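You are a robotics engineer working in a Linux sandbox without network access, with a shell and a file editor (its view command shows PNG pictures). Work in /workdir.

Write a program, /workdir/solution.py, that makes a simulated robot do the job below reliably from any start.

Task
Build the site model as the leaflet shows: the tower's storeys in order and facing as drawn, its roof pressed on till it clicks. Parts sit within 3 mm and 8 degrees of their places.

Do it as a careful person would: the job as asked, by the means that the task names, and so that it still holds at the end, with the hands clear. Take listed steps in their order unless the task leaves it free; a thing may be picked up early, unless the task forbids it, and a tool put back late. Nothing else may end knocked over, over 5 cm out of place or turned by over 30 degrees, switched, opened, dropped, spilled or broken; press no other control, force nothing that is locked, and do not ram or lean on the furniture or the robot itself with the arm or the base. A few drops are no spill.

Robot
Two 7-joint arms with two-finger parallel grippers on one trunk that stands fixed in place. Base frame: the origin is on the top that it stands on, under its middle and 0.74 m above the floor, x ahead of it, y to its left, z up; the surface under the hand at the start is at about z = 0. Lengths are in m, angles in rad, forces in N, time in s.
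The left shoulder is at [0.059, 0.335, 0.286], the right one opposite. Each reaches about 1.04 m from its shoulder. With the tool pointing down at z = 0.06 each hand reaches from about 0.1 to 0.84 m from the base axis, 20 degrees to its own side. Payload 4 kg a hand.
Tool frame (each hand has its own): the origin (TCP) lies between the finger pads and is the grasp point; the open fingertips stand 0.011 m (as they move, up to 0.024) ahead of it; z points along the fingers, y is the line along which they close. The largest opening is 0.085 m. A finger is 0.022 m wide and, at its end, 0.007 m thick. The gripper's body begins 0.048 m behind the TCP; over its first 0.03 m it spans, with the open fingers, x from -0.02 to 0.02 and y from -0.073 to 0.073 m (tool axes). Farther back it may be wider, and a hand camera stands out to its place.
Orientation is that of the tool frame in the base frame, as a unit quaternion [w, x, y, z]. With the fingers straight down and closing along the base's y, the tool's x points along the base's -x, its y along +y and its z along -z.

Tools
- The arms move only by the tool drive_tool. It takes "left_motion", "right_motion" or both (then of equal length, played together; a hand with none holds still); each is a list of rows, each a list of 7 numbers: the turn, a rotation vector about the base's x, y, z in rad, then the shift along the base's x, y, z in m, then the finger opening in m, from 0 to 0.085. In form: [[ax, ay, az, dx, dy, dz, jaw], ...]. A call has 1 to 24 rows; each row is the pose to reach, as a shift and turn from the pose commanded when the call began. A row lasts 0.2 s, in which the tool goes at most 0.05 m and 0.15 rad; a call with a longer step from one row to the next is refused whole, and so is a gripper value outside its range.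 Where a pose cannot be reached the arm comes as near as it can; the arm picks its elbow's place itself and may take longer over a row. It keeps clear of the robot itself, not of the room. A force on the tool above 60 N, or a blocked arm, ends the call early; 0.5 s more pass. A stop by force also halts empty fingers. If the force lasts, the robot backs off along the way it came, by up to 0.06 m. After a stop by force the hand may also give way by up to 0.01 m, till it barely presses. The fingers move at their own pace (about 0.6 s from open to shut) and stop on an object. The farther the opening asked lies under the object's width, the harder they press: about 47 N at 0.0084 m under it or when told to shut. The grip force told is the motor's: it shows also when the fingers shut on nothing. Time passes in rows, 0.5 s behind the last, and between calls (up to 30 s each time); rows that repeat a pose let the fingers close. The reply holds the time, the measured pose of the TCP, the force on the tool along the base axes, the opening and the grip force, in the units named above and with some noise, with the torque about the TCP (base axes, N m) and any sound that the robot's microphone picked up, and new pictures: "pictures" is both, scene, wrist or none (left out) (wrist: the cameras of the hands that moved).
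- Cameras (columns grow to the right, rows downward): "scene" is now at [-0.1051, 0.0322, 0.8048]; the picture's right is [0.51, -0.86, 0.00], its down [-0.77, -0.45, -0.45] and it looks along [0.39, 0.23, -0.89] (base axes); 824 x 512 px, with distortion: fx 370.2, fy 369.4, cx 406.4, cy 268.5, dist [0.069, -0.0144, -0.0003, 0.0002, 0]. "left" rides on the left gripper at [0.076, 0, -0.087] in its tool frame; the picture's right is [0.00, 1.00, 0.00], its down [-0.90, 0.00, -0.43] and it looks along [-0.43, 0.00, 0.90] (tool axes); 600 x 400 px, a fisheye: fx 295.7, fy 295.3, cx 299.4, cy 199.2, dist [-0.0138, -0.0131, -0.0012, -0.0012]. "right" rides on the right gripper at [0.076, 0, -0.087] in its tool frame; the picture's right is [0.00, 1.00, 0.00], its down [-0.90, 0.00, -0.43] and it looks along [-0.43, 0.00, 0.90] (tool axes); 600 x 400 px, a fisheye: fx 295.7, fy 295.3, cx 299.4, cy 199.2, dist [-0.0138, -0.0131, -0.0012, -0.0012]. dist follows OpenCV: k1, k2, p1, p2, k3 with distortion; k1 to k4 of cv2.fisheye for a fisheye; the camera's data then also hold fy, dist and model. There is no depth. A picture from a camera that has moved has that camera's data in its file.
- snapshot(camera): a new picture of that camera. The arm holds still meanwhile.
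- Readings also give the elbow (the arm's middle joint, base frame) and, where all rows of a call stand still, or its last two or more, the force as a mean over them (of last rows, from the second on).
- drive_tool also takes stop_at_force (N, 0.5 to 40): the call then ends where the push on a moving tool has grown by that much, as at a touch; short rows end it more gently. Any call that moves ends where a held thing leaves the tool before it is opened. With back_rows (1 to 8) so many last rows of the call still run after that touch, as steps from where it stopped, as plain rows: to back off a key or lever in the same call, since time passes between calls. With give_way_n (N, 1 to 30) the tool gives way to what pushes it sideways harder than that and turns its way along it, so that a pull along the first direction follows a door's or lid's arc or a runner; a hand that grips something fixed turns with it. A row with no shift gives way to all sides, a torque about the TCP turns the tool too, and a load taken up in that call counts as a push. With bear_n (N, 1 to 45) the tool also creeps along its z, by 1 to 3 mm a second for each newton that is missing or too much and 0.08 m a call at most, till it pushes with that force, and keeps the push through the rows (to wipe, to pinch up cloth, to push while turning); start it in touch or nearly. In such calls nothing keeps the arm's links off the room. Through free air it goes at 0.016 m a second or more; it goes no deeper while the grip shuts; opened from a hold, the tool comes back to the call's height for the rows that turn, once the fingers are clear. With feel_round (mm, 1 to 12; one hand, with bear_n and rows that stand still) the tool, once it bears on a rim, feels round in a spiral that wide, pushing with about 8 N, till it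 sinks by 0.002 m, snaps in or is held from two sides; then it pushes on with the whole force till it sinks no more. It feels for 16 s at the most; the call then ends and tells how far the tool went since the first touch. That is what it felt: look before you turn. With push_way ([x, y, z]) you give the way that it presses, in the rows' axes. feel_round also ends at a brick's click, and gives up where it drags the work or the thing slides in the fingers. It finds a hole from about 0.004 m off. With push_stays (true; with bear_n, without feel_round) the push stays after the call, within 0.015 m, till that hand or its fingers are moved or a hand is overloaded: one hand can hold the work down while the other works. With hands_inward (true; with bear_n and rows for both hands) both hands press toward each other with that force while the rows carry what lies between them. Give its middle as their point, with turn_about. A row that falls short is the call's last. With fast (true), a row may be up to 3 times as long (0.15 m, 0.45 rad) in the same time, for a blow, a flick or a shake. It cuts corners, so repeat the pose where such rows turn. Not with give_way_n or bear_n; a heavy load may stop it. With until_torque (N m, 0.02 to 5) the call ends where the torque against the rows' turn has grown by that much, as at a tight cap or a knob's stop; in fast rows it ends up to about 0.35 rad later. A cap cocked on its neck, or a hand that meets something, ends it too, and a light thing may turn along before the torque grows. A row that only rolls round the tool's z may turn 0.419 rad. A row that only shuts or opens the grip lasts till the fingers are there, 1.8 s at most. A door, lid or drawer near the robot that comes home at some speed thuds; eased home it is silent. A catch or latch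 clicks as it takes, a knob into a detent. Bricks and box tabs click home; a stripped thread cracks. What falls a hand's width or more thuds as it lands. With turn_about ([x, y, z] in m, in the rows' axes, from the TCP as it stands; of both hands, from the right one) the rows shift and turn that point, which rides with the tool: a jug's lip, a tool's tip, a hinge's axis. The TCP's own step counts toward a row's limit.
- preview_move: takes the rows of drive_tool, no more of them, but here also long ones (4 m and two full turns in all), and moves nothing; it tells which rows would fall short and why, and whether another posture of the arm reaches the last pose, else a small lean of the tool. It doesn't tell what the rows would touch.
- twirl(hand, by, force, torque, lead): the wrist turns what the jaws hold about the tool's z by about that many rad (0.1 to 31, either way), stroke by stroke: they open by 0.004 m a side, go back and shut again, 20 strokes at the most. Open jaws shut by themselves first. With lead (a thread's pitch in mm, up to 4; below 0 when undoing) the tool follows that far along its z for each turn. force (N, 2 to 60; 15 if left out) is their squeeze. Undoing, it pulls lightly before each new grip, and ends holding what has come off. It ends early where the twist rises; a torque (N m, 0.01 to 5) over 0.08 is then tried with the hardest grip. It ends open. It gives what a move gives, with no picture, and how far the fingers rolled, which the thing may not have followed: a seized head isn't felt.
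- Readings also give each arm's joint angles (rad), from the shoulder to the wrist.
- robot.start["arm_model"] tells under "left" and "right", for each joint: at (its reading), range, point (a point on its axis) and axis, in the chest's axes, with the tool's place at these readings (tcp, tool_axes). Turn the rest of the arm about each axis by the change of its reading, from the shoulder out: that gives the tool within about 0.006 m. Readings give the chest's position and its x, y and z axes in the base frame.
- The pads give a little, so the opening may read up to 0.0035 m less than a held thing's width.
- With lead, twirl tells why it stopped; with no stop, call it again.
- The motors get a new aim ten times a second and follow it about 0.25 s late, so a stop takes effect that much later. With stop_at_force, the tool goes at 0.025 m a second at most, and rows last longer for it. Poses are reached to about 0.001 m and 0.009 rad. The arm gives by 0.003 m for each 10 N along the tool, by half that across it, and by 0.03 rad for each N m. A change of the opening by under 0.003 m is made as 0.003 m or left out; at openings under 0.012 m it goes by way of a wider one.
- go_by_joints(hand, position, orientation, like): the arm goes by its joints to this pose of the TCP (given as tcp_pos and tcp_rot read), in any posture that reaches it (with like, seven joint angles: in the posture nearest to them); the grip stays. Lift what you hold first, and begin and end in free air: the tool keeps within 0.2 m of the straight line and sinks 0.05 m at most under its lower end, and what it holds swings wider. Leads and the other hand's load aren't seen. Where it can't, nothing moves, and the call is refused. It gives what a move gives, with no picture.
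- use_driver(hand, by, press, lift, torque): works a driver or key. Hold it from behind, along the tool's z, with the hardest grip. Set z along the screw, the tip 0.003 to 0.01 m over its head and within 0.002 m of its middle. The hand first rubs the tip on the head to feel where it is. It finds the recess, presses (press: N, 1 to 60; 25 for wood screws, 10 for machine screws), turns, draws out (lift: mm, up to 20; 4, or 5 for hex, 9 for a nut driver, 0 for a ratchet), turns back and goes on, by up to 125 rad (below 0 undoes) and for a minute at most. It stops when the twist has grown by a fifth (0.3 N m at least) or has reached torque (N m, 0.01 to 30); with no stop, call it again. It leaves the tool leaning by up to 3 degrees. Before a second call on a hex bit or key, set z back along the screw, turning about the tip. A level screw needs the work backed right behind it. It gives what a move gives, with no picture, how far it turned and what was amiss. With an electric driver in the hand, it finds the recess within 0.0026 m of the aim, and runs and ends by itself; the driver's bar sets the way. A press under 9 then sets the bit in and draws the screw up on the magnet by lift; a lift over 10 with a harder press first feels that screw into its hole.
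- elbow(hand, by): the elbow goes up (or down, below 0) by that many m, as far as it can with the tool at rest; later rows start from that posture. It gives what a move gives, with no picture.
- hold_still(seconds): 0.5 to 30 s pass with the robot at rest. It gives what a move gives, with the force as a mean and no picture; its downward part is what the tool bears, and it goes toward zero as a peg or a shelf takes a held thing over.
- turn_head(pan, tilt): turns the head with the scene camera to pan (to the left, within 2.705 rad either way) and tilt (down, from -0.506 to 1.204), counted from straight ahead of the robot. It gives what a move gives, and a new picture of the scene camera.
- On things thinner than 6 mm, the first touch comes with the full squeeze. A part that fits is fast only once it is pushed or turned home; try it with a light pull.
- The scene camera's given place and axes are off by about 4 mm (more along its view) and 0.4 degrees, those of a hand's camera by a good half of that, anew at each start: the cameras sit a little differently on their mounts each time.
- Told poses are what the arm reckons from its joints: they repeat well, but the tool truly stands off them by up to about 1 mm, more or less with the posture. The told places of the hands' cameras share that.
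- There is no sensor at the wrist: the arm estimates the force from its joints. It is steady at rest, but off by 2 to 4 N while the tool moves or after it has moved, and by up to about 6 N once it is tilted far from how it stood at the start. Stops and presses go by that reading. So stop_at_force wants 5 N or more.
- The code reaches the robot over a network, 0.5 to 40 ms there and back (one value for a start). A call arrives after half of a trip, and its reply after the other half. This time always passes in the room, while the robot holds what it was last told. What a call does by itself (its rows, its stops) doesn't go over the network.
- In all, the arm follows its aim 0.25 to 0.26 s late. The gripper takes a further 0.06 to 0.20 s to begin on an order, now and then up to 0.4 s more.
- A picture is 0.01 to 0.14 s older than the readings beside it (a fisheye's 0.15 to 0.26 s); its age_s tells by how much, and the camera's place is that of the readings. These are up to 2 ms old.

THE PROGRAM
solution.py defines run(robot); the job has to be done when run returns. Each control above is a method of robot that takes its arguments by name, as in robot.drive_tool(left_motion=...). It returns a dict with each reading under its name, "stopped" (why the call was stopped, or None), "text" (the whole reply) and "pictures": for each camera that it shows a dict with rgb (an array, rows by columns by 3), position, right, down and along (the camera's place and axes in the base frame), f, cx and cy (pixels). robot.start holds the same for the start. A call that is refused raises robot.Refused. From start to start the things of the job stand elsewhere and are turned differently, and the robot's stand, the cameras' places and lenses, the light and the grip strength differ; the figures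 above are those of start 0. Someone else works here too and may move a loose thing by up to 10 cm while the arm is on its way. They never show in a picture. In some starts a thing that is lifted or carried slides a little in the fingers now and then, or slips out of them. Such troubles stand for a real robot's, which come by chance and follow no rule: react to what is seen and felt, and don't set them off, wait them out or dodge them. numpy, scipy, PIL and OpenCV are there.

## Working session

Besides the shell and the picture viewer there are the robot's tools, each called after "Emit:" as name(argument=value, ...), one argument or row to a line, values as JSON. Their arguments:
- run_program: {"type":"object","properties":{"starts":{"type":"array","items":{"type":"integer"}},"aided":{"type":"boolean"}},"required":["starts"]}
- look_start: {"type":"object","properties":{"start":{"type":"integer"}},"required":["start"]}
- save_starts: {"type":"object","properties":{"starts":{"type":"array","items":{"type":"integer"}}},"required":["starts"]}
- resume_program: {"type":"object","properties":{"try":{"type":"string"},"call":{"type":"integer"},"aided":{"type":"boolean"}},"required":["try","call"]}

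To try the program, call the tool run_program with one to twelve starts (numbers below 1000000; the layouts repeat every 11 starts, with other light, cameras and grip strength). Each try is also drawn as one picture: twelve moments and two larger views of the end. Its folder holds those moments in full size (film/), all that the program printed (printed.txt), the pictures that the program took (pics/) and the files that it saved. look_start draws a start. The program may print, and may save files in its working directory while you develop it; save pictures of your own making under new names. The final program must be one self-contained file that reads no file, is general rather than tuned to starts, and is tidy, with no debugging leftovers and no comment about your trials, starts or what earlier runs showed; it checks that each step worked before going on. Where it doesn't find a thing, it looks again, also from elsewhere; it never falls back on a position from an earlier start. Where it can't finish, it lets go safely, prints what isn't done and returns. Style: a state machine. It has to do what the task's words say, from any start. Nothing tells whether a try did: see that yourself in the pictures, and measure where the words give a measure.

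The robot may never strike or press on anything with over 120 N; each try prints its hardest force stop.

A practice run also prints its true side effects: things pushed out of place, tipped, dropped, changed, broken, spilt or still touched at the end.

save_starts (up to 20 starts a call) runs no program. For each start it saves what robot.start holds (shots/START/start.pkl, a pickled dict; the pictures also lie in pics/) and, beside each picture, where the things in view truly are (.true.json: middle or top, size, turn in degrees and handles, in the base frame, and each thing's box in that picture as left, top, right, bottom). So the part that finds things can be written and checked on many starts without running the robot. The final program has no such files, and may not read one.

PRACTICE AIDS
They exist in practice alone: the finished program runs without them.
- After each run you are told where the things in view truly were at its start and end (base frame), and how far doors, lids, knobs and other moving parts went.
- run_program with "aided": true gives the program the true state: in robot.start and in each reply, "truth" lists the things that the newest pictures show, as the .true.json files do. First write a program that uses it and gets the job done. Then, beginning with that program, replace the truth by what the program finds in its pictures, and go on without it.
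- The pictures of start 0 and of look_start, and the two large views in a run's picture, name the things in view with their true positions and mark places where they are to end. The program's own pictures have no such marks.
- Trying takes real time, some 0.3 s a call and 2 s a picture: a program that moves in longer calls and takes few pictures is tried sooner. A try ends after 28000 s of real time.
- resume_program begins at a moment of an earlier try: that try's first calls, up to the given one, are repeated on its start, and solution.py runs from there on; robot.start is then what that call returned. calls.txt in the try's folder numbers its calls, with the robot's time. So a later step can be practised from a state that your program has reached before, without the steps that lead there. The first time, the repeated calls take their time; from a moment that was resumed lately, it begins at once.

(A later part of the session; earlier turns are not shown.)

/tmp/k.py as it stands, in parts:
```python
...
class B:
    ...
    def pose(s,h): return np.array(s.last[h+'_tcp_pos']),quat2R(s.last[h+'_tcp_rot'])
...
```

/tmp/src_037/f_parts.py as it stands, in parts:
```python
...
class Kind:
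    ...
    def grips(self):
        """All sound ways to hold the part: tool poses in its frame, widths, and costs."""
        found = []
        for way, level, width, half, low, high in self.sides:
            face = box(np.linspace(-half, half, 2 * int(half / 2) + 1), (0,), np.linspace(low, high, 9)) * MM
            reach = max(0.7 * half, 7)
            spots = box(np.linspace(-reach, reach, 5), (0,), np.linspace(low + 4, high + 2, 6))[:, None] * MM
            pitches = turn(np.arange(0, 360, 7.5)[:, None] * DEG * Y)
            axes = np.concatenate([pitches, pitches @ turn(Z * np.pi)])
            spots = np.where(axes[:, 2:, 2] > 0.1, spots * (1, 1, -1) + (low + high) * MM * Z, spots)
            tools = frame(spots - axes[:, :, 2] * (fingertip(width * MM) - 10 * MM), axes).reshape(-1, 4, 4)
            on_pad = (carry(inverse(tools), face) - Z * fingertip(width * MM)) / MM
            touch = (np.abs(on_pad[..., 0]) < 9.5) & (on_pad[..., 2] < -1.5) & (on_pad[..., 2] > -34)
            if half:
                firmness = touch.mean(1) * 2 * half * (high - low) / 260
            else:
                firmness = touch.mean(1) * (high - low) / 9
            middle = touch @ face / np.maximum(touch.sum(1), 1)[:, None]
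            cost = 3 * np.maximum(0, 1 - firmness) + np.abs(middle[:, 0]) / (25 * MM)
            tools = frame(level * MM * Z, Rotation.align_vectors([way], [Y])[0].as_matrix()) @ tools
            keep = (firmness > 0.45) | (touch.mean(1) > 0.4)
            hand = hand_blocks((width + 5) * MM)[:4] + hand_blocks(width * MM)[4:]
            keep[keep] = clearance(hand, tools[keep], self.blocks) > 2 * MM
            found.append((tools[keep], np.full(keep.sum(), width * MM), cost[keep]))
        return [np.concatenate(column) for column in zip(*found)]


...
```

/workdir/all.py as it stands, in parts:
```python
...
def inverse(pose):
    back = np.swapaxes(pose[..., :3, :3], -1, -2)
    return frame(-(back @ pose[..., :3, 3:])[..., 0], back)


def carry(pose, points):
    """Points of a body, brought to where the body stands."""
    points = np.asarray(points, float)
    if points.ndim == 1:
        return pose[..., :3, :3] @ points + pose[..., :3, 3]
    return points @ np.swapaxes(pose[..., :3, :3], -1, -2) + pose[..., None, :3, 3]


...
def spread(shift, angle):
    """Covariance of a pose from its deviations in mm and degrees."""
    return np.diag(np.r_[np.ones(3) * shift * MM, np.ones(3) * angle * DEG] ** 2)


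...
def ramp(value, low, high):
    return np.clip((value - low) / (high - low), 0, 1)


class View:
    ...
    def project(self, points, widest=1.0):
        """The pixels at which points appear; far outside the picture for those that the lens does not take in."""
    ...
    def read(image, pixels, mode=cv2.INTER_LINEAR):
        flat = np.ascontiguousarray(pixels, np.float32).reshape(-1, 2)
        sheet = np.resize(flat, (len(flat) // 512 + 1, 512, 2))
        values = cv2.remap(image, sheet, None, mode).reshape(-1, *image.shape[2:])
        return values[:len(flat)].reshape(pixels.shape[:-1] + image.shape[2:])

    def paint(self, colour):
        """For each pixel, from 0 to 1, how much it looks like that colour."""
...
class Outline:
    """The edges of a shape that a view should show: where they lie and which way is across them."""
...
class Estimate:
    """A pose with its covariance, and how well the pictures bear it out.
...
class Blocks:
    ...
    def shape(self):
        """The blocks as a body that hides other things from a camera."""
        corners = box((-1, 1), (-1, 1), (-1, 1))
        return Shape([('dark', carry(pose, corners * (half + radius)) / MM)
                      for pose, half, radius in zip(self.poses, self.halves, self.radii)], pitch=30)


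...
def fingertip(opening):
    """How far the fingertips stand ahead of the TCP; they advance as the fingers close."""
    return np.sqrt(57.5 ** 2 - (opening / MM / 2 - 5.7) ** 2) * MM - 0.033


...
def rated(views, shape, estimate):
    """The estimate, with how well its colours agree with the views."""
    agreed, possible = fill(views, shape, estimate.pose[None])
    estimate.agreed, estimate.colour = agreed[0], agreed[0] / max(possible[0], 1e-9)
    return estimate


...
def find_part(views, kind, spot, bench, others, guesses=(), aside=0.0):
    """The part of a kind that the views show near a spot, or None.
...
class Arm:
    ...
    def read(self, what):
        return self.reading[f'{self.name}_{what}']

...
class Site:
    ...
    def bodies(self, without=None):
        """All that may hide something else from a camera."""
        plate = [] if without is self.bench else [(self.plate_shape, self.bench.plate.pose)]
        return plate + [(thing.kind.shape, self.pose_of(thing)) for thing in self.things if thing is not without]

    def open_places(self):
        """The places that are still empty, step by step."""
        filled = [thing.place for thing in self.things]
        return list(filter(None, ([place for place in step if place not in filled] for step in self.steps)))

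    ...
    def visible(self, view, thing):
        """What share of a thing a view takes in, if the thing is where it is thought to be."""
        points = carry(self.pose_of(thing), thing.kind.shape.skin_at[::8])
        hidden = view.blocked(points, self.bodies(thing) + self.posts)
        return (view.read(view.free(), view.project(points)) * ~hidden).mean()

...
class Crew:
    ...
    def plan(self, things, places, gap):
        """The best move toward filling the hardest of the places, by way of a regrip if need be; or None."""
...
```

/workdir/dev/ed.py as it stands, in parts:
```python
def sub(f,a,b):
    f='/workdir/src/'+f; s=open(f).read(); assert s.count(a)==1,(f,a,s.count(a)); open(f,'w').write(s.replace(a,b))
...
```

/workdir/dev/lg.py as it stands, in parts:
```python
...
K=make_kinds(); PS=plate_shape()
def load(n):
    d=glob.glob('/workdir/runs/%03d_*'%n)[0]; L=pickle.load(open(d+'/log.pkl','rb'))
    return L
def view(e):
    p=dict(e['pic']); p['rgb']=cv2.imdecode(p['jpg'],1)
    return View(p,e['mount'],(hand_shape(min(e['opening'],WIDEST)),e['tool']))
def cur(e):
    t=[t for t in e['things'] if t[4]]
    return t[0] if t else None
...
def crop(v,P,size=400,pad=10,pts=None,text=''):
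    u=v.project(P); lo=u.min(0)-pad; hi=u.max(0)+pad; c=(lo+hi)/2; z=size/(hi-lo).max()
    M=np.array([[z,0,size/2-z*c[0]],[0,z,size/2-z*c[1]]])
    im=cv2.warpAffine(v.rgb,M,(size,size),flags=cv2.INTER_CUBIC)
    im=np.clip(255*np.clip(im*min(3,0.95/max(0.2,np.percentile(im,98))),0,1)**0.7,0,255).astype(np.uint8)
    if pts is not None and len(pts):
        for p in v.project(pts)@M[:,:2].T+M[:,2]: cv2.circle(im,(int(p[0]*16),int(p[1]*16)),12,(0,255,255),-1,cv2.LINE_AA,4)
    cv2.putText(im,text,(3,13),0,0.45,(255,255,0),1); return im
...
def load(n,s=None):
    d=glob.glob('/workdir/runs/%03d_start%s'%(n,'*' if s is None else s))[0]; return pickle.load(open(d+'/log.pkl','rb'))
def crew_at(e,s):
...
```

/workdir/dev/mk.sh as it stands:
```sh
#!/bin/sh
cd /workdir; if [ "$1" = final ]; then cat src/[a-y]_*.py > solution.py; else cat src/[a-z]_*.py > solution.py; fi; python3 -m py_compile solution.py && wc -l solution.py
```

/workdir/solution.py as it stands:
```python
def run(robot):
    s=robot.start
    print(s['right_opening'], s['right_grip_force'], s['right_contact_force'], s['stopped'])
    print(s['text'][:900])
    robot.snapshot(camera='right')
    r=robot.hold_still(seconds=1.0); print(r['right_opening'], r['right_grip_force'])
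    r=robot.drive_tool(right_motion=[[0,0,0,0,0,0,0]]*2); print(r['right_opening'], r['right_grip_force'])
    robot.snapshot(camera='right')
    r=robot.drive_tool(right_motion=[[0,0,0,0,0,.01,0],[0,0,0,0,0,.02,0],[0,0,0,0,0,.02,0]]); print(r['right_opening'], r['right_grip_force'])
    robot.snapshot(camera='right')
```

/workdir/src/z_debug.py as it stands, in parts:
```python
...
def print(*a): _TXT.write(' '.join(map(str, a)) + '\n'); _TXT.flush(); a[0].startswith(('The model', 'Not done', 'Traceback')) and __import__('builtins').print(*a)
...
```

```bash
cd /workdir; cat src/i_find.py src/d_fit.py
```

```text
# ------------------------------------------------------------------ finding things

def spots(views, colour, xs, ys, z, size):
    """Places on a level at which the views show a patch of a colour, the clearest first."""
    cell = 0.004
    grid = np.stack(np.meshgrid(np.arange(*xs, cell), np.arange(*ys, cell), [z], indexing='ij'), -1)[:, :, 0]
    shares = [view.read(view.paint(colour) * view.free(), view.project(grid)) for view in views]
    shares = np.sort([cv2.GaussianBlur(share, (0, 0), 0.3 * size / cell) for share in shares], axis=0)[::-1][:3]
    share = shares.mean(0).astype(np.float32)
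    reach = int(size / cell) | 1
    peaks = (share == cv2.dilate(share, np.ones((reach, reach)))) & (shares[0] > 0.2)
    return grid[peaks][np.argsort(-share[peaks])]


def best_fits(views, shape, poses, covs, others, count):
    """Fit the shape from the few poses whose colours agree best with the views and that are not alike."""
    agreed = np.concatenate([fill(views, shape, batch)[0] for batch in batches(poses, 200)])
    fits, open_ = [], agreed > 0.6 * agreed.max()
    while open_.any() and len(fits) < count:
        k = np.argmax(np.where(open_, agreed, -np.inf))
        estimate = fit(views, shape, Estimate(poses[k], covs[k]), others)
        fits.append(rated(views, shape, estimate))
        open_ &= ((np.linalg.norm(poses[:, :3, :3] - poses[k, :3, :3], axis=(1, 2)) > 0.25)
                  | (np.abs(poses[:, 2, 3] - poses[k, 2, 3]) > 4 * MM))
    return fits


def rated(views, shape, estimate):
    """The estimate, with how well its colours agree with the views."""
    agreed, possible = fill(views, shape, estimate.pose[None])
    estimate.agreed, estimate.colour = agreed[0], agreed[0] / max(possible[0], 1e-9)
    return estimate


def best_of(fits):
    """The fit that explains the most colour and has its edges in the right places; in doubt, an upright one."""
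    most = max([estimate.agreed for estimate in fits] + [1e-9])
    return max(fits, key=lambda each: each.match + 0.6 * each.agreed / most + 0.15 * each.upright, default=None)


def find_plate(views, shape, others=()):
    """The plate, wherever the views show it, or None."""
    fits = []
    for spot in spots(views, 'river', (-0.1, 0.8), (-0.8, 0.8), PLATE_TOP, 0.1)[:5]:
        bearings = turn(np.arange(0, 360, 10)[:, None] * DEG * Z)
        offsets = box(np.arange(-60, 61, 10), (-6, 4, 14), (0,)) * MM
        poses = frame(spot + offsets @ np.swapaxes(bearings, 1, 2), bearings[:, None]).reshape(-1, 4, 4)
        covs = np.broadcast_to(spread((8, 8, 4), (0.7, 0.7, 4)), (len(poses), 6, 6))
        fits += best_fits(views, shape, poses, covs, others, count=1)
    best = best_of(fits)
    return best if best and best.match > 0.3 and best.colour > 0.3 and best.support > 30 else None


class Bench:
    """The table with the board and the plate on it, and what stands around them.

    The leaflets lean behind the board; feet tells for each strip of them how far off they stand.
    """

    LEAN = 28 * DEG
    STRIPS = np.arange(-0.5, 0.51, 0.1)

    def __init__(self, plate):
        self.plate = plate
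        self.board = plate.pose @ frame(np.array([37, 0, -PLATE_SIZE[2]]) * MM)
        self.feet = np.full(len(self.STRIPS), BOARD_SIZE[0] / 2 * MM + 0.025)

    @property
    def table(self):
        return self.board[2, 3] - BOARD_SIZE[2] * MM

    def _leaflet_frames(self, feet, strip):
        places = np.stack(np.broadcast_arrays(feet, strip, -BOARD_SIZE[2] * MM), 1)
        return self.board @ frame(places, turn(Y * self.LEAN))

    def off_plate(self, point):
        """How far a point lies beyond the plate's edge, as seen from above."""
        return (np.abs(carry(inverse(self.plate.pose), point)[:2]) - np.array(PLATE_SIZE[:2]) / 2 * MM).max()

    def off_board(self, points):
        """How far points lie beyond the board's edges, along its x and y."""
        return np.abs(carry(inverse(self.board), points)[..., :2]) - np.array(BOARD_SIZE[:2]) / 2 * MM

    def measure(self, views, others):
        """Find the board and the leaflets in the views."""
        self.board = fit(views, board_shape(), Estimate(self.board, spread((8, 8, 0.3), (0.05, 0.05, 2))), others).pose
        self._measure_leaflets(views)

    def _measure_leaflets(self, views):
        """Find, strip by strip, at which distance the print on the leaning leaflets agrees between the views."""
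        feet = BOARD_SIZE[0] / 2 * MM + np.arange(0.01, 0.16, 0.002)
        sheet = box((0,), np.linspace(-0.05, 0.05, 26), np.linspace(0.01, 0.17, 36))
        prints = [cv2.GaussianBlur(view.rgb.min(2), (0, 0), 1.5) - cv2.GaussianBlur(view.rgb.min(2), (0, 0), 8)
                  for view in views]
        found = np.full(len(self.STRIPS), np.inf)
        for k, strip in enumerate(self.STRIPS):
            points = carry(self._leaflet_frames(feet, strip), sheet)
            pixels = [view.project(points) for view in views]
            seen = [view.read(view.free(), at) for view, at in zip(views, pixels)]
            ink = [view.read(image, at) for view, image, at in zip(views, prints, pixels)]
            agreement, weight = np.zeros(len(feet)), 0.0
            for a, b in combinations(range(len(views)), 2):
                both = seen[a] * seen[b]
                if both.mean() > 0.3:
                    agreement += both.mean() * (both * ink[a] * ink[b]).sum(1) / np.sqrt(
                        (both * ink[a] ** 2).sum(1) * (both * ink[b] ** 2).sum(1) + 1e-6)
                    weight += both.mean()
            if weight and agreement.max() / weight > 0.4:
                found[k] = feet[np.argmax(agreement)]
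        if np.isfinite(found).any():
            self.feet = np.where(np.isfinite(found), found, found.min())

    def open_ground(self, point):
        """Whether a part could lie there: not in a leaflet's picture, nor beyond the trays."""
        x, y, _ = carry(inverse(self.board), point)
        return abs(y) < 0.56 and x < self.feet[np.argmin(np.abs(self.STRIPS - y))]

    def supports(self, point):
        """What a part near a point may rest on: (its lean, the height of its lowest point, whether that is sure)."""
        level = np.eye(3)
        on_plate, beyond, local = self.off_plate(point), self.off_board(point), carry(inverse(self.board), point)
        options = [(level, self.plate.pose[2, 3] + 3 * MM, False)] if on_plate < 0.012 else []
        if on_plate > -0.02 and beyond.max() < 0.015:
            options.append((level, self.board[2, 3], True))
        if on_plate > -0.02 and beyond.max() > -0.015:
            options.append((level, self.table, True))
        for k in np.flatnonzero((beyond > -0.015) & (beyond.max() < 0.045) & (on_plate > -0.02)):
            edge = np.cross(Z, self.board[:3, k] * np.sign(local[k]))
            options += [(turn(edge * lean * DEG), self.table, False) for lean in (11, 22)]
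        return options

    def sunk(self, points):
        """How deep a body, given by points on its edges, lies in table or board; below 0 it floats."""
        in_board = np.minimum(self.board[2, 3] - points[:, 2], -self.off_board(points).max(1))
        return np.maximum(self.table - points[:, 2], in_board).max()

    def small_blocks(self):
        """First the table and the board, then what is fixed on the board, and the plate."""
        blocks = (Blocks.of((-900, 900), (-1200, 1200), (-100, -BOARD_SIZE[2]))
                  + Blocks.of((-125, 125), (-330, 330), (-BOARD_SIZE[2], 0)))
        for y in (-165, -220, -275):
            blocks += Blocks.of((-105, -90), (y - 8, y + 8), (0, 9.5))
        return blocks.at(self.board) + plate_blocks().at(self.plate.pose)

    def large_blocks(self):
        """The leaflets, the trays and the side walls."""
        blocks = Blocks.of((-7, 60), (-55, 55), (-30, 312)).at(self._leaflet_frames(self.feet, self.STRIPS))
        for side in (-1, 1):
            blocks += Blocks.of((-10, 400), (side * 490, side * 760), (-20, 62), 0, self.board)
            blocks += Blocks.of((-600, 600), (side * 765, side * 900), (-20, 1500), 0, self.board)
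        return blocks


def find_part(views, kind, spot, bench, others, guesses=(), aside=0.0):
    """The part of a kind that the views show near a spot, or None.

    Guesses are estimates to try as well; aside is how far the spot lies from the part's middle, along the part's x.
    """
    fits = [rated(views, kind.shape, fit(views, kind.shape, guess, others)) for guess in guesses]
    offsets = box(np.arange(-15, 16, 5), np.arange(-15, 16, 5), (0,)) * MM
    for rests in (kind.rests[:1], kind.rests[1:]):
        poses, covs = [], []
        for rest, (lean, floor, sure) in product(rests, bench.supports(spot)):
            upright = rest[2, 2] > 0.99
            if upright and not kind.steady and lean[2, 2] < 1:
                continue
            bearings = np.arange(0, 360 / len(kind.twins) if upright else 360, 10 if upright else 15)
            axes = lean @ turn(bearings[:, None] * DEG * Z) @ rest
            middles = spot + offsets - aside * axes[:, None, :, 0]
            poses.append(kind.lying(axes[:, None], middles[..., 0], middles[..., 1], floor).reshape(-1, 4, 4))
            cov = spread((4, 4, 1), (1, 1, 7)) if sure and upright else spread((4, 4, 3), (7, 7, 8))
            covs.append(np.broadcast_to(cov, (len(poses[-1]), 6, 6)))
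        fits += best_fits(views, kind.shape, np.concatenate(poses), np.concatenate(covs), others, count=5)
        best = best_of(fits)
        if best and best.match > 0.66 and best.colour > 0.55:
            break
    else:
        starts = [best_of([each for each in fits if each.upright == upright]) for upright in (True, False)]
        leaning = best_of([propped(views, kind, start, bench, others) for start in starts if start])
        best = leaning if best and leaning.match > best.match + 0.1 else best
    best = best and settled(views, kind.shape, best, bench, others)
    return best if best and best.match > 0.42 and best.colour > 0.3 and best.support > 8 else None


def propped(views, kind, best, bench, others):
    """A part that fits poorly at rest may lean on something: the best fit after trying it tilted all ways."""
    random, count = np.random.default_rng(0), 1200
    for least in (0.25, 0.4, 0.5):
        if not least < best.match < 0.8 or best.colour < 0.4:
            break
        middle = carry(best.pose, kind.shape.middle)
        floors = random.choice([floor for _, floor, _ in bench.supports(middle)], count)
        axes = turn(random.normal(0, (18, 18, 10), (count, 3)) * DEG) @ best.pose[:3, :3]
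        poses = kind.lying(axes, *random.normal(middle[:2], 5 * MM, (count, 2)).T, floors)
        covs = np.broadcast_to(spread((4, 4, 3), 7), (count, 6, 6))
        best = best_of([best] + best_fits(views, kind.shape, poses, covs, others, count=6))
    return best


def settled(views, shape, estimate, bench, others):
    """One picture tells distance poorly: let the part rest on its support, if that fits about as well."""
    middle, sunk = carry(estimate.pose, shape.middle), bench.sunk(carry(estimate.pose, shape.edge_at))
    if abs(sunk) < MM or bench.off_plate(middle) < 0:
        return estimate
    sight = unit(middle - views[0].eye)
    resting = Estimate(shifted(estimate.pose, sight * sunk / min(sight[2], -0.5)), spread((2, 2, 0.3), (1, 1, 3)))
    again = rated(views, shape, fit(views, shape, resting, others))
    return again if again.match > estimate.match - 0.15 or sunk > 4 * MM else estimate


# ------------------------------------------------------------------ fitting shapes to pictures

class Outline:
    """The edges of a shape that a view should show: where they lie and which way is across them."""

    def __init__(self, view, shape, pose, others=()):
        axes = pose[:3, :3]
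        eye = carry(inverse(pose), view.eye)
        ray = unit(shape.edge_at - eye)
        facing = -np.einsum('nkj,nj->nk', shape.edge_faces, ray)
        rim = (facing[:, 0] > 0) != (facing[:, 1] > 0)
        keep = rim | ((shape.edge_kind != Shape.SMOOTH) & (facing.min(1) > 0.2))
        keep[keep] = view.inside(view.project(carry(pose, shape.edge_at[keep])), 5)
        keep[keep] = ~shape.hides(eye, shape.edge_at[keep] + 0.4 * MM * shape.edge_out[keep])
        square = np.cross(shape.edge_way, ray)
        across = np.where((shape.edge_kind == Shape.SMOOTH)[:, None],
                          shape.edge_out - ray * (shape.edge_out * ray).sum(1, keepdims=True),
                          square * np.sign((square * shape.edge_out).sum(1, keepdims=True) + 1e-12))
        across = unit(across) @ axes.T
        points = carry(pose, shape.edge_at)
        pixel = np.linalg.norm(points - view.eye, axis=1) / view.lens['f']
        for side in (-2, 2):
            keep[keep] = ~view.blocked((points + side * pixel[:, None] * across)[keep], others)
        self.points, self.across, self.pixel = points[keep], across[keep], pixel[keep]
        self.colour, self.rim, self.mark = shape.edge_colour[keep], rim[keep], shape.edge_kind[keep] == Shape.MARK
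        self.weight = np.minimum(1, (shape.edge_length * np.linalg.norm(square, axis=1) / pixel)[keep] / 5)
        self.weight[~self.rim & ~self.mark] *= 0.5
        self.slope = np.c_[self.across, np.cross(self.points - pose[:3, 3], self.across)] / self.pixel[:, None]

    def measure(self, view, leeway):
        """For each edge point: how many pixels outward its edge truly is, how sure that is, which side is lighter."""
        start = view.project(self.points)
        way = view.project(self.points + self.across * self.pixel[:, None]) - start
        way[np.abs(way) > 5] = 0
        reach = np.ceil(2.2 * leeway.max()) + 3
        steps = np.arange(-reach, reach + 0.1, 0.5)
        track = start[:, None] + steps[:, None] * way[:, None]
        beside = way[:, None, ::-1] * (1, -1)
        line = sum(view.read(view.rgb, track + k * beside, cv2.INTER_CUBIC) for k in (-1.2, 0, 1.2)) / (3 * view.white)
        change = line[:, 6:-2] - line[:, 2:-6]
        rise = np.linalg.norm(change, axis=2)
        strength = np.maximum(rise / (0.25 + line[:, 4:-4].mean(2)) - 0.03, 0)
        trust = strength / (strength + 0.12) * self._likeness(view, track, change.sum(2))
        trust *= view.inside(track[:, 4:-4], 2)
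        peak = (rise >= np.roll(rise, 1, 1)) & (rise > np.roll(rise, -1, 1))
        peak[:, [0, -1]] = False
        best = np.argmax(peak * trust * np.exp(-0.5 * (steps[4:-4] / leeway[:, None]) ** 2), axis=1)
        rows, best = np.arange(len(best)), np.clip(best, 1, rise.shape[1] - 2)
        before, top, after = rise[rows, best - 1], rise[rows, best], rise[rows, best + 1]
        vertex = 0.25 * (before - after) / np.minimum(before - 2 * top + after, -1e-9)
        offset = steps[4:-4][best] + np.clip(vertex, -0.3, 0.3)
        brighter = np.tanh(4 * change[rows, best].mean(1) / (line[rows, best + 4].mean(1) + 0.1))
        return offset, (peak * trust)[rows, best], brighter

    def _likeness(self, view, track, brightening):
        """How well the colours on the two sides of each spot suit the edge that is sought."""
        like = np.ones_like(brightening)
        shade = 0.5 * ramp(view.read(view.light, track[:, :-8]), 0.3, 0.15) * (brightening > 0)
        for colour in set(self.colour):
            rows = self.colour == colour
            if colour in ('dark', 'hole'):
                like[rows] = np.where(brightening[rows] > 0, 1, 0.3 * (colour == 'hole'))
                continue
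            paint = view.read(view.paint(colour), track[rows])
            inner, outer = paint[:, :-8], paint[:, 8:]
            if colour in ('white', 'grey'):
                like[rows] = 0.1 + 0.9 * inner
            else:
                border = (self.rim | self.mark)[rows, None]
                like[rows] = 0.08 + 0.92 * np.maximum(inner, shade[rows]) * np.where(border, 1 - 0.75 * outer, outer)
        return like


class Estimate:
    """A pose with its covariance, and how well the pictures bear it out.

    support is how much edge was found where it should be, and match its share of all that should be seen.
    agreed and colour tell the same of the colours, once the estimate has been rated.
    """

    def __init__(self, pose, cov, match=0.0, support=0.0):
        self.pose, self.cov, self.match, self.support = pose, cov, match, support
        self.agreed = self.colour = 0.0

    @property
    def upright(self):
        return self.pose[2, 2] > 0.85

    def moved(self, change):
        """The same estimate, told in another frame."""
        both = np.kron(np.eye(2), change[:3, :3])
        return Estimate(change @ self.pose, both @ self.cov @ both.T, self.match, self.support)

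    def loosened(self, cov):
        return Estimate(self.pose, self.cov + cov, self.match, self.support)


def fit(views, shape, prior, others=()):
    """Refine a pose on the edges that the views show, allowing for light that bleeds over into darker areas."""
    known = np.zeros((7, 7))
    known[:6, :6], known[6, 6] = np.linalg.inv(prior.cov), 1 / 0.3 ** 2
    pose, bleed = prior.pose, 0.0
    for narrowing in (1, 0.7, 0.45, 0.3, 0.15, 0):
        found = []
        for view in views:
            edges = Outline(view, shape, pose, others)
            if edges.weight.sum() > 2:
                doubt = np.sqrt(np.einsum('ni,ij,nj->n', edges.slope, prior.cov, edges.slope))
                leeway = np.maximum(np.minimum(doubt, 12) * narrowing, 1.2)
                offset, trust, brighter = edges.measure(view, leeway)
                found.append((offset, trust, leeway, edges.weight, np.c_[edges.slope, -brighter]))
        if not found:
            return Estimate(prior.pose, prior.cov)
        offset, trust, leeway, length, slope = map(np.concatenate, zip(*found))
        step, pull = np.r_[np.zeros(6), bleed], known @ np.r_[difference(prior.pose, pose), 0]
        for scale in (1.0, 0.7, 0.5, 0.4):
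            weight = length * trust / (1 + ((offset - slope @ step) / (scale * leeway)) ** 2) / (0.6 * leeway) ** 2
            total = known + slope.T @ (slope * weight[:, None])
            step = np.linalg.solve(total, slope.T @ (weight * offset) + pull)
        pose, bleed = nudged(pose, step[:6]), step[6]
    support = (length * ramp(trust, 0.1, 0.4) * ramp(np.abs(offset - slope @ step), 1.5, 0.7)).sum()
    return Estimate(pose, np.linalg.inv(total)[:6, :6], support / length.sum(), support)


def fill(views, shape, poses):
    """For each pose, how well the colours of the shape's visible faces agree with the views, and could at best."""
    stride = slice(None, None, max(1, len(shape.skin_at) // 500))
    at, normals, colours = shape.skin_at[stride], shape.skin_normal[stride], shape.skin_colour[stride]
    agreed, best = np.zeros(len(poses)), np.zeros(len(poses))
    for view in views:
        facing = np.maximum(unit(carry(inverse(poses), view.eye) - shape.middle) @ normals.T, 0)
        for colour in set(colours):
            rows, columns = np.nonzero(facing * (colours == colour) > 0.1)
            pixels = view.project(carry(poses, at[colours == colour])[rows, np.cumsum(colours == colour)[columns] - 1])
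            worth = {'white': 0.15, 'grey': 0.1, 'dark': 0.5, 'hole': 0.5, 'lime': 2}.get(colour, 1)
            agreed += np.bincount(rows, facing[rows, columns] * view.read(view.evidence(colour), pixels), len(poses))
            best += worth * np.bincount(rows, facing[rows, columns] * view.read(view.free(), pixels), len(poses))
    return agreed, best


def calibrate(views, estimates):
    """How the hand's camera truly sits on its mount, and the plate's pose, from several fits of the plate."""
    seen = [inverse(view.pose) @ estimate.pose for view, estimate in zip(views, estimates)]
    weights = [np.linalg.cholesky(np.linalg.inv(estimate.cov + spread(0.4, 0.1))).T for estimate in estimates]
    first = estimates[0].pose

    def misfit(x):
        mount, plate = nudged(np.eye(4), x[:6]), nudged(first, x[6:])
        errors = [w @ difference(view.told @ mount @ pose, plate) for view, pose, w in zip(views, seen, weights)]
        return np.concatenate([*errors, x[:3] / (3 * MM), x[3:6] / (0.35 * DEG), plate[:2, 2] / (0.1 * DEG),
                               [(plate[2, 3] - PLATE_TOP) / (0.6 * MM)]])

    best = least_squares(misfit, np.zeros(12), x_scale=MM, loss='soft_l1', f_scale=2).x
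    return nudged(np.eye(4), best[:6]), nudged(first, best[6:])
```

```bash
cd /workdir; cat src/c_view.py; grep -n "def tree_shape" -A12 src/b_kit.py; sed -n 1,30p src/b_kit.py
```

```text
# ------------------------------------------------------------------ pictures

# Hue in degrees, its leeway, and the least saturation of each paint.
PAINTS = {'orange': (20, 10, 0.45), 'yellow': (43, 10, 0.45), 'lime': (97, 17, 0.2), 'green': (130, 14, 0.38),
          'board': (153, 15, 0.2), 'teal': (183, 14, 0.35), 'river': (205, 10, 0.25), 'blue': (223, 14, 0.35),
          'purple': (263, 20, 0.25), 'pink': (343, 9, 0.4), 'red': (359, 9, 0.4), 'brown': (22, 18, 0.22)}


def ramp(value, low, high):
    return np.clip((value - low) / (high - low), 0, 1)


class View:
    """One picture with its camera; mount is how the camera truly sits, against the pose that it tells."""

    def __init__(self, picture, mount=np.eye(4), hand=None):
        self.lens = picture
        axes = np.array([picture['right'], picture['down'], picture['along']]).T
        self.told = frame(picture['position'], Rotation.from_matrix(axes).as_matrix())
        self.remount(mount)
        self.rgb = np.asarray(picture['rgb'], np.float32)[..., :3] / 255
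        self.blockers = [hand] if hand else []
        self._balance()

    def remount(self, mount):
        self.pose = self.told @ mount
        self.eye = self.pose[:3, 3]
        self.maps = {}

    def _balance(self):
        """Take the colour cast from the bright, nearly grey pixels."""
        pixels = cv2.blur(self.rgb, (3, 3))[::4, ::4].reshape(-1, 3)
        top, least = pixels.max(1), pixels.min(1)
        grey = (least > 0.7 * top) & (top > 0.5 * np.percentile(top, 97)) & (top < 0.97)
        white = np.median(pixels[grey], axis=0) if grey.sum() > 100 else np.full(3, 0.7)
        self.white = float(white.mean())
        smooth = cv2.GaussianBlur(self.rgb * (self.white / white).astype(np.float32), (0, 0), 0.9)
        self.hue, self.saturation, self.value = cv2.split(cv2.cvtColor(smooth, cv2.COLOR_RGB2HSV))
        self.light = smooth.mean(2) / self.white

    def project(self, points, widest=1.0):
        """The pixels at which points appear; far outside the picture for those that the lens does not take in."""
        local = (np.asarray(points) - self.eye) @ self.pose[:3, :3]
        k = self.lens['dist']
        if self.lens['model'] == 'fisheye':
            off = np.hypot(local[..., 0], local[..., 1]) + 1e-12
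            angle = np.arctan2(off, local[..., 2])
            scale = angle * np.polyval([k[3], k[2], k[1], k[0], 1], angle ** 2) / off
            x, y, seen = local[..., 0] * scale, local[..., 1] * scale, angle < widest
        else:
            depth = np.maximum(local[..., 2], 1e-6)
            x, y = local[..., 0] / depth, local[..., 1] / depth
            r2 = np.minimum(x * x + y * y, 4)
            scale = np.polyval([k[4], k[1], k[0], 1], r2)
            x, y, seen = (x * scale + 2 * k[2] * x * y + k[3] * (r2 + 2 * x * x),
                          y * scale + 2 * k[3] * x * y + k[2] * (r2 + 2 * y * y), r2 < 2.5)
        pixels = np.stack([self.lens['f'] * x + self.lens['cx'], self.lens['fy'] * y + self.lens['cy']], -1)
        return np.where(seen[..., None], pixels, -1e4).astype(np.float32)

    def inside(self, pixels, border=3):
        rows, columns = self.hue.shape
        return ((pixels > border) & (pixels < (columns - 1 - border, rows - 1 - border))).all(-1)

    @staticmethod
    def read(image, pixels, mode=cv2.INTER_LINEAR):
        flat = np.ascontiguousarray(pixels, np.float32).reshape(-1, 2)
        sheet = np.resize(flat, (len(flat) // 512 + 1, 512, 2))
        values = cv2.remap(image, sheet, None, mode).reshape(-1, *image.shape[2:])
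        return values[:len(flat)].reshape(pixels.shape[:-1] + image.shape[2:])

    def paint(self, colour):
        """For each pixel, from 0 to 1, how much it looks like that colour."""
        if colour not in self.maps:
            if colour in PAINTS:
                hue, leeway, least = PAINTS[colour]
                off = np.abs((self.hue - hue + 180) % 360 - 180)
                image = (ramp(off, 1.4 * leeway, 0.7 * leeway) * ramp(self.saturation, 0.7 * least, 1.1 * least)
                         * ramp(self.value, 0.04, 0.1))
            elif colour == 'white':
                image = ramp(self.saturation, 0.35, 0.2) * ramp(self.light, 0.25, 0.45)
            elif colour == 'grey':
                image = ramp(self.saturation, 0.3, 0.15) * ramp(self.light, 1.0, 0.8)
            else:
                image = ramp(self.light / (cv2.blur(self.light, (21, 21)) + 0.02), 0.85, 0.6)
            self.maps[colour] = image.astype(np.float32)
        return self.maps[colour]

    def free(self):
        """1 where the picture shows the room, 0 where it shows the hand."""
        if 'free' not in self.maps:
            mask = np.ones(self.hue.shape, np.float32)
            for shape, pose in self.blockers:
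                for hull in shape.hulls:
                    pixels = self.project(carry(pose, hull.points[hull.vertices]), widest=1.6)
                    pixels = pixels[pixels[:, 0] > -5e3]
                    if len(pixels) > 2:
                        cv2.fillConvexPoly(mask, cv2.convexHull(pixels.astype(np.int32)), 0)
            self.maps['free'] = cv2.erode(mask, np.ones((5, 5)))
        return self.maps['free']

    def evidence(self, colour):
        """For each pixel, how much it speaks for (above 0) or against a surface of that colour lying there."""
        if (colour, 'evidence') not in self.maps:
            gain, doubt = {'white': (0.75, 0.6), 'grey': (0.5, 0.4), 'dark': (1.4, 0.3), 'hole': (1.2, 0.2),
                           'brown': (1.2, 0.3), 'lime': (3, 1)}.get(colour, (2, 1))
            self.maps[colour, 'evidence'] = (gain * self.paint(colour) - doubt) * self.free()
        return self.maps[colour, 'evidence']

    def blocked(self, points, others=()):
        """Which points lie behind the hand or behind the other bodies, given as (shape, pose)."""
        hidden = np.zeros(len(points), bool)
        for shape, pose in [*self.blockers, *others]:
            back = inverse(pose)
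            eye, local = carry(back, self.eye), carry(back, points)
            near = np.linalg.norm(np.cross(unit(local - eye), shape.middle - eye), axis=1) < shape.radius
            if near.any():
                hidden[near] |= shape.hides(eye, local[near])
        return hidden
138:def tree_shape():
139-    trunk = [(2.3, 0), (2.85, 0.8), (2.85, 18.4)]
140-    crown = [(4, 18.4), (11.75, 24.1), (11.75, 35.6), (7.8, 44.1), (1.8, 48)]
141-    return Shape([('brown', lathe(trunk, sides=24)), ('green', lathe(crown, sides=24))], pitch=1.2)
142-
143-
144-ROOF_TOP = 15
145-
146-
147-def roof_shape():
148-    return Shape([('red', box((-17, 17), (-15, 15), (0, ROOF_TOP))),
149-                  ('white', lathe([(1.8, ROOF_TOP), (1, 34)], sides=12))], pitch=1.5)
150-


# ------------------------------------------------------------------ the kit

class Shape:
    """A body for the eye: convex solids with flat marks, each given as (colour, points in mm).

    The outline of a mark runs anticlockwise as seen from outside.
    """

    SMOOTH, CREASE, MARK = range(3)

    def __init__(self, solids, marks=(), pitch=2.0):
        self.hulls = [ConvexHull(points * MM) for _, points in solids]
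        self.planes = [np.unique(hull.equations.round(7), axis=0) for hull in self.hulls]
        self.corners = np.vstack([hull.points[hull.vertices] for hull in self.hulls])
        self.low, self.high = self.corners.min(0), self.corners.max(0)
        self.middle = (self.low + self.high) / 2
        self.radius = np.linalg.norm(self.corners - self.middle, axis=1).max()
        marks = [(colour, np.asarray(outline, float) * MM) for colour, outline in marks]
        edges, skin = [], []
        for (colour, _), hull in zip(solids, self.hulls):
            alike = [planes for (other, _), planes in zip(solids, self.planes) if other == colour]
            edges += self._solid_edges(colour, hull, alike, pitch * MM)
            skin += self._solid_skin(colour, hull, marks, 2 * pitch * MM)
        for colour, outline in marks:
            edges += self._mark_edges(colour, outline, pitch * MM)
        (self.edge_at, self.edge_way, self.edge_faces, self.edge_out, self.edge_length,
         self.edge_kind, self.edge_colour) = map(np.array, zip(*edges))
        at, normal, colour = map(np.array, zip(*skin))
```

```bash
cd /workdir; sh dev/mk.sh; cat > /tmp/e.py <<'E'
exec(open('/workdir/dev/lg.py').read())
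L=load(45,403)
ims=[]; T=[t for t in L[53]['things'] if t[0]=='tree' and not t[2]][0][1]
for i in [42,46,47,62,66,67,68,71]:
    e=L[i]; v=view(e); C=crew_at(e,403); S=C.site
    th=[t for t in S.things if t.name=='tree' and not t.place]
    others=S.bodies(th[0]) if th else S.bodies()
    P=carry(np.eye(4),box((0.15,0.2),(0.385,0.44),(0,0.04)))
    est=rated([v],K['tree'].shape,fit([v],K['tree'].shape,Estimate(T,spread(2,3)),others))
    f=find_part([v],K['tree'],carry(T,K['tree'].shape.middle),S.bench,others)
    c=v.project(carry(T,(0,0,.033)))[None]
    print(i,'m%.2f c%.2f s%d'%(est.match,est.colour,est.support), f and 'found m%.2f c%.2f up %.2f'%(f.match,f.colour,f.pose[2,2]), 'hsv',v.read(v.hue,c),v.read(v.saturation,c),v.read(v.value,c), 'vis', th and S.visible(v,th[0]))
    ims.append(crop(v,P,400,pts=Outline(v,K['tree'].shape,est.pose,others).points,text='%d %s'%(i,e['state'])))
    v.rgb=np.dstack([v.paint('brown'),v.paint('green'),v.paint('board')]); ims.append(crop(v,P,400))
cv2.imwrite('v/a.png',np.vstack([np.hstack(ims[k:k+4]) for k in range(0,16,4)])[...,::-1])
E
python3 /tmp/e.py
```

```text
2419 solution.py
42 m0.79 c0.25 s37 None hsv [117.21] [0.57] [0.15] vis 1.0
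46 m0.86 c0.25 s30 None hsv [119.55] [0.56] [0.16] vis 1.0
47 m0.88 c0.27 s30 None hsv [120.42] [0.53] [0.18] vis 1.0
62 m0.66 c0.25 s29 None hsv [126.69] [0.6] [0.16] vis 0.9074074
66 m0.86 c0.59 s32 found m0.84 c0.55 up -0.64 hsv [132.93] [0.49] [0.46] vis 1.0
67 m0.94 c0.15 s29 None hsv [129.07] [0.58] [0.16] vis 0.8333333
68 m0.80 c0.32 s33 None hsv [129.81] [0.61] [0.17] vis 0.9259259
71 m0.81 c0.20 s33 None hsv [125.21] [0.59] [0.14] vis 1.0
```

View /workdir/v/a.png

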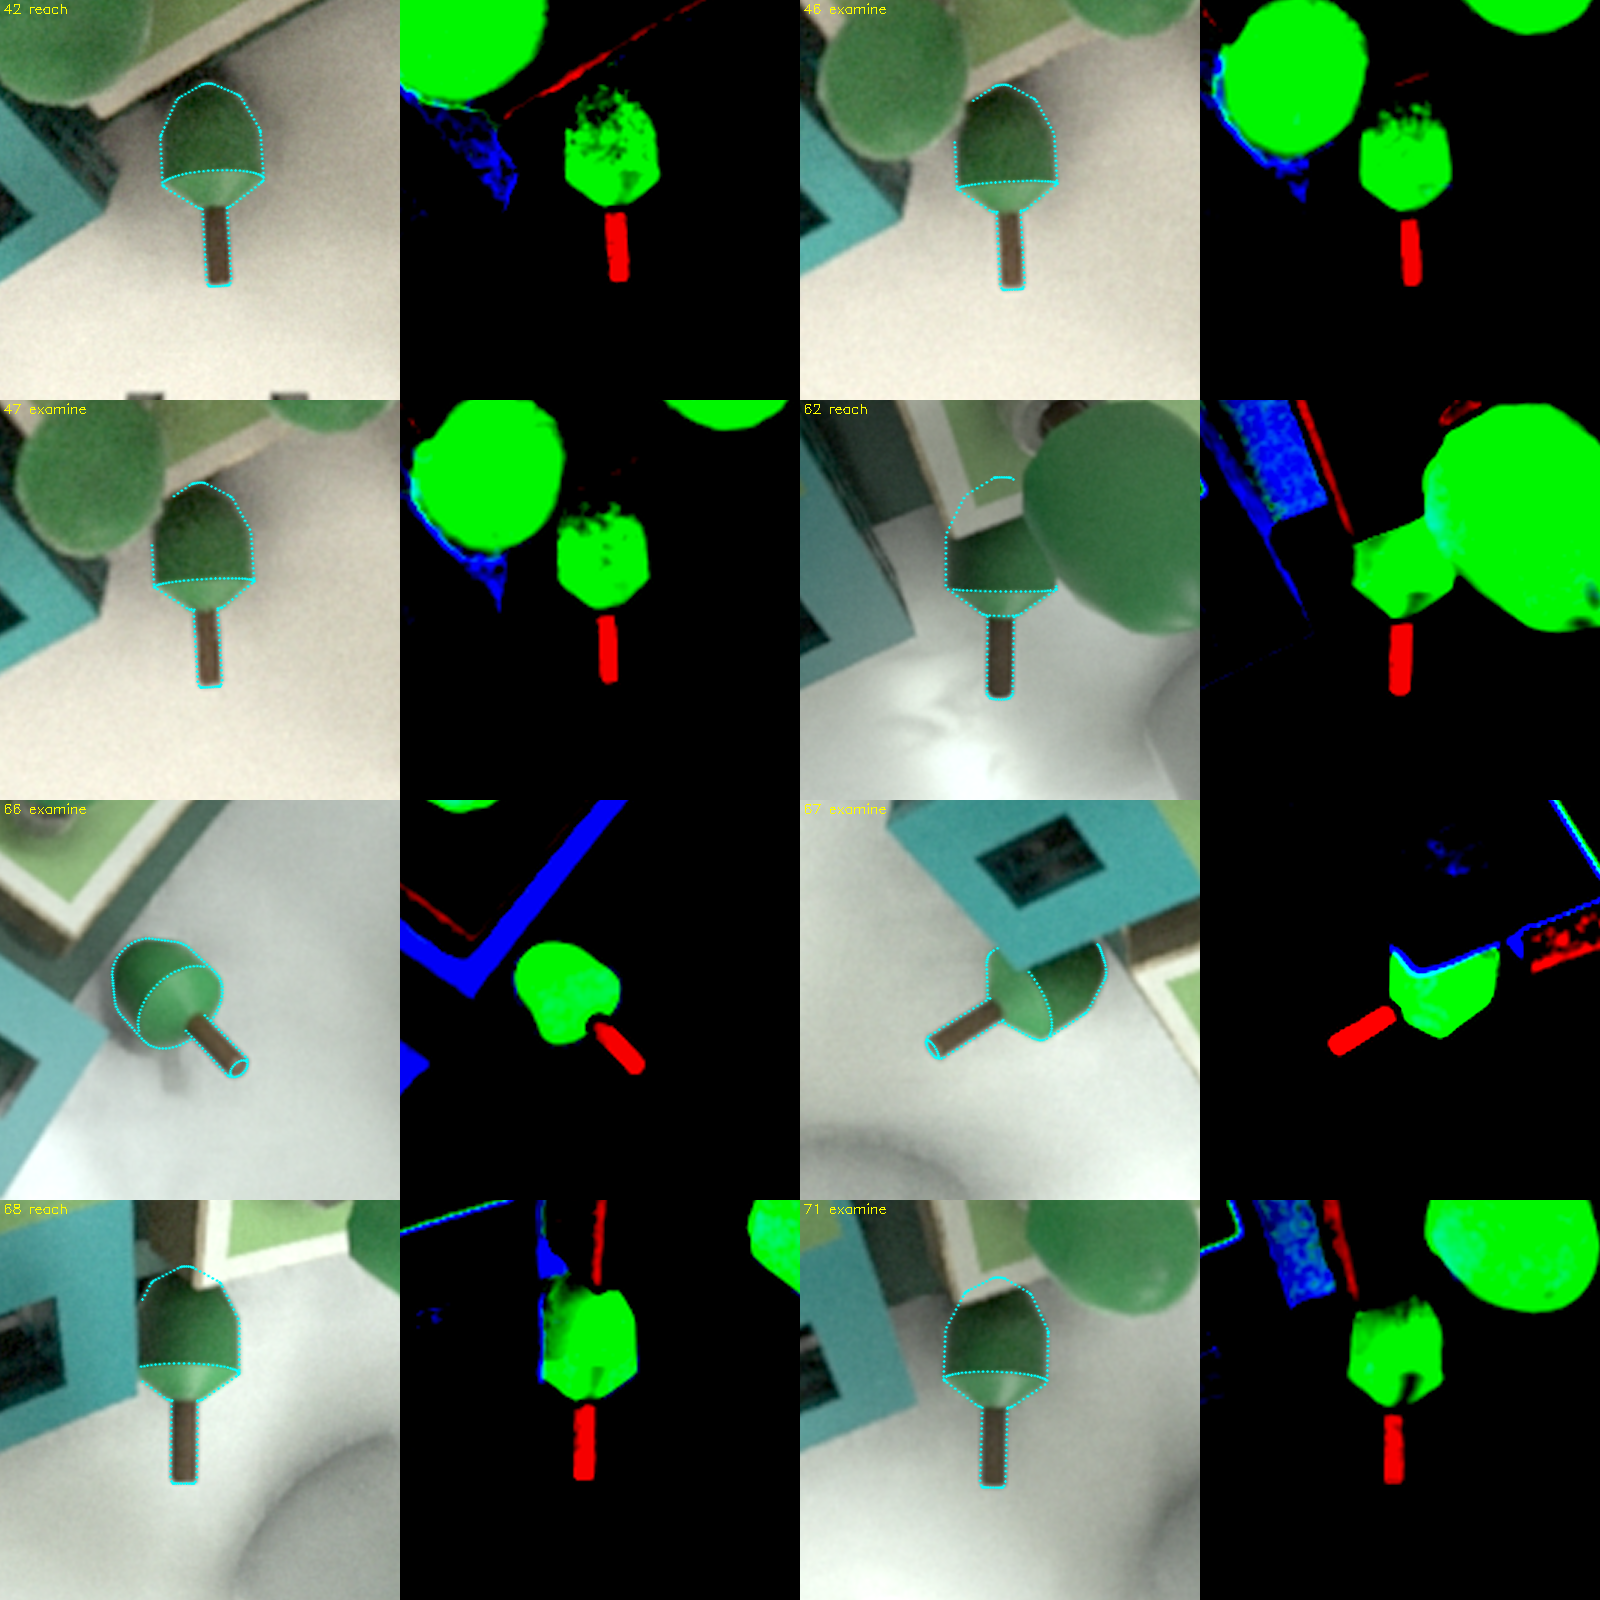

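```bash
cd /workdir; cat > /tmp/e.py <<'E'
exec(open('/workdir/dev/lg.py').read())
k=K['tree']; T,W,Cst=k.grips
for w in np.unique(W):
    s=W==w; print(w,s.sum())
    ax=box((0,),(0,),np.linspace(1,8,8) if w<.01 else np.linspace(24,35,8))*MM
    on=(carry(inverse(T[s]),ax)-Z*fingertip(w))/MM
    inside=np.minimum(11-np.abs(on[...,0]),-on[...,2])
    print(np.histogram(inside.max(1),np.arange(0,12.1,1))[0], np.histogram(Cst[s],np.arange(0,3,.25))[0])
# grips actually used
for n,s,ii in ((45,403,(54,57,60)),(45,406,(50,)),(34,191,(44,47,50,53,56,59)),(37,205,(66,69)),(37,207,(43,)),(45,409,(51,)),(45,410,(55,)),(34,189,(51,)),(31,173,(71,))):
    L=load(n,s)
    for i in ii:
        e=L[i]; t=cur(e); on=(carry(inverse(e['tool'])@t[1],box((0,),(0,),(0,8,16))*MM)-Z*fingertip(.006))/MM
        print(n,s,i,on[:,[0,2]].round(1).tolist())
E
python3 /tmp/e.py
```

```text
0.006 1040
[  0   0  24  72 132 112 108 228  92  98 168   6] [  0   0 758 106  84  44  28  20   0   0   0]
0.024 2832
[  0   0  40 104 336 272 208 576 244 250 782  20] [2232    0  268  220    0  112    0    0    0    0    0]
45 403 54 [[0.4, -4.1], [-7.6, -3.0], [-15.5, -2.0]]
45 403 57 [[-4.1, -3.8], [3.6, -1.8], [11.4, 0.3]]
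45 403 60 [[-0.4, -3.7], [-8.4, -2.6], [-16.3, -1.6]]
45 406 50 [[0.1, -3.0], [8.0, -2.0], [16.0, -1.0]]
34 191 44 [[-3.3, -3.5], [4.7, -2.5], [12.6, -1.5]]
34 191 47 [[-0.1, -3.7], [7.8, -2.7], [15.7, -1.7]]
34 191 50 [[0.5, -2.6], [8.5, -1.6], [16.4, -0.6]]
34 191 53 [[0.5, -3.1], [8.5, -2.1], [16.4, -1.1]]
34 191 56 [[0.2, -3.1], [-7.7, -2.0], [-15.7, -1.0]]
34 191 59 [[-3.3, -1.8], [4.4, -3.8], [12.1, -5.9]]
37 205 66 [[4.2, -4.5], [-3.7, -3.4], [-11.6, -2.3]]
37 205 69 [[3.4, -3.5], [-4.0, -0.4], [-11.4, 2.7]]
37 207 43 [[-3.8, -3.9], [4.0, -1.8], [11.7, 0.3]]
45 409 51 [[4.0, -3.5], [-3.9, -2.5], [-11.9, -1.4]]
45 410 55 [[-0.1, -3.9], [-8.1, -2.9], [-16.0, -1.8]]
34 189 51 [[3.7, -3.8], [-4.1, -1.7], [-11.8, 0.4]]
31 173 71 [[-0.3, -2.9], [7.7, -1.8], [15.6, -0.8]]
```

```bash
cd /workdir; python3 - <<'E'
exec(open('dev/ed.py').read())
sub('f_parts.py',"""            cost = 3 * np.maximum(0, 1 - firmness) + np.abs(middle[:, 0]) / (25 * MM)
""","""            depth = -np.where(touch, on_pad[..., 2], 0).min(1)
            cost = 3 * np.maximum(0, 1 - firmness) + np.abs(middle[:, 0]) / (25 * MM) + 3 * ramp(depth + width / 2, 10, 6)
""")
sub('i_find.py',"""    return best if best and best.match > 0.42 and best.colour > 0.3 and best.support > 8 else None
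""","""    if best is None or best.match < 0.42 or best.support < 8:
        return None
    return best if best.colour > (0.1 if best.match > 0.65 and best.support > 20 else 0.3) else None
""")
E
awk 'length>120{print FILENAME": "FNR}' src/[a-m]*.py; sh dev/mk.sh; cat > /tmp/e.py <<'E'
exec(open('/workdir/dev/lg.py').read())
L=load(45,403)
T=[t for t in L[53]['things'] if t[0]=='tree' and not t[2]][0][1]
for i in [42,46,47,62,66,67,68,71]:
    e=L[i]; v=view(e); C=crew_at(e,403); S=C.site
    th=[t for t in S.things if t.name=='tree' and not t.place]
    others=S.bodies(th[0]) if th else S.bodies()
    f=find_part([v],K['tree'],carry(T,K['tree'].shape.middle),S.bench,others)
    g=find_part([v],K['tree'],carry(T,K['tree'].shape.middle),S.bench,others,[Estimate(T,spread(2,3))])
    print(i,[f and 'found m%.2f c%.2f up %.2f'%(f.match,f.colour,f.pose[2,2]) for f in (f,g)])
for n,s,i in ((45,403,53),(45,406,49),(34,191,43),(37,205,65),(37,207,42),(45,409,50),(45,410,54),(34,189,50),(31,173,70)):
    e=load(n,s)[i]; C=crew_at(e,s); S=C.site; th=[t for t in S.things if t.cur]
    m=C.plan(th,S.open_places()[0],FINGER_GAP) or C.plan(th,S.open_places()[0],RELEASE_GAP)
    on=(carry(inverse(m.grip),box((0,),(0,),(0,8,16))*MM)-Z*fingertip(.006))/MM
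    print(n,s,e['state'],m.arm.name,'%.1f'%m.cost,m.width,on[:,[0,2]].round(1).tolist())
E
python3 /tmp/e.py
```

```text
src/f_parts.py: 46
2422 solution.py
42 [None, None]
46 ['found m0.78 c0.24 up -0.22', 'found m0.78 c0.24 up -0.22']
47 ['found m0.80 c0.23 up -0.21', 'found m0.86 c0.23 up -0.65']
62 [None, None]
66 ['found m0.84 c0.55 up -0.64', 'found m0.84 c0.54 up -0.64']
67 [None, 'found m0.92 c0.11 up -0.63']
68 ['found m0.77 c0.22 up -0.63', 'found m0.77 c0.22 up -0.63']
71 [None, 'found m0.76 c0.15 up -0.64']
45 403 reach right 13.1 0.006 [[2.4, -6.8], [-5.5, -5.7], [-13.4, -4.7]]
45 406 reach right 13.9 0.006 [[-3.4, -6.9], [4.5, -5.9], [12.4, -4.8]]
34 191 reach right 18.0 0.006 [[-3.9, -3.5], [4.0, -2.4], [12.0, -1.4]]
37 205 reach right 13.2 0.006 [[3.4, -6.9], [-4.5, -5.9], [-12.4, -4.8]]
37 207 reach right 16.3 0.006 [[-3.7, -3.8], [4.0, -1.7], [11.7, 0.4]]
45 409 reach left 14.7 0.006 [[3.4, -6.9], [-4.5, -5.9], [-12.4, -4.8]]
45 410 reach left 14.5 0.006 [[-0.1, -2.9], [-8.0, -1.9], [-15.9, -0.8]]
34 189 reach right 13.6 0.006 [[3.4, -6.9], [-4.5, -5.9], [-12.4, -4.8]]
31 173 reach right 17.1 0.006 [[-2.9, -3.3], [5.0, -2.3], [13.0, -1.2]]
```

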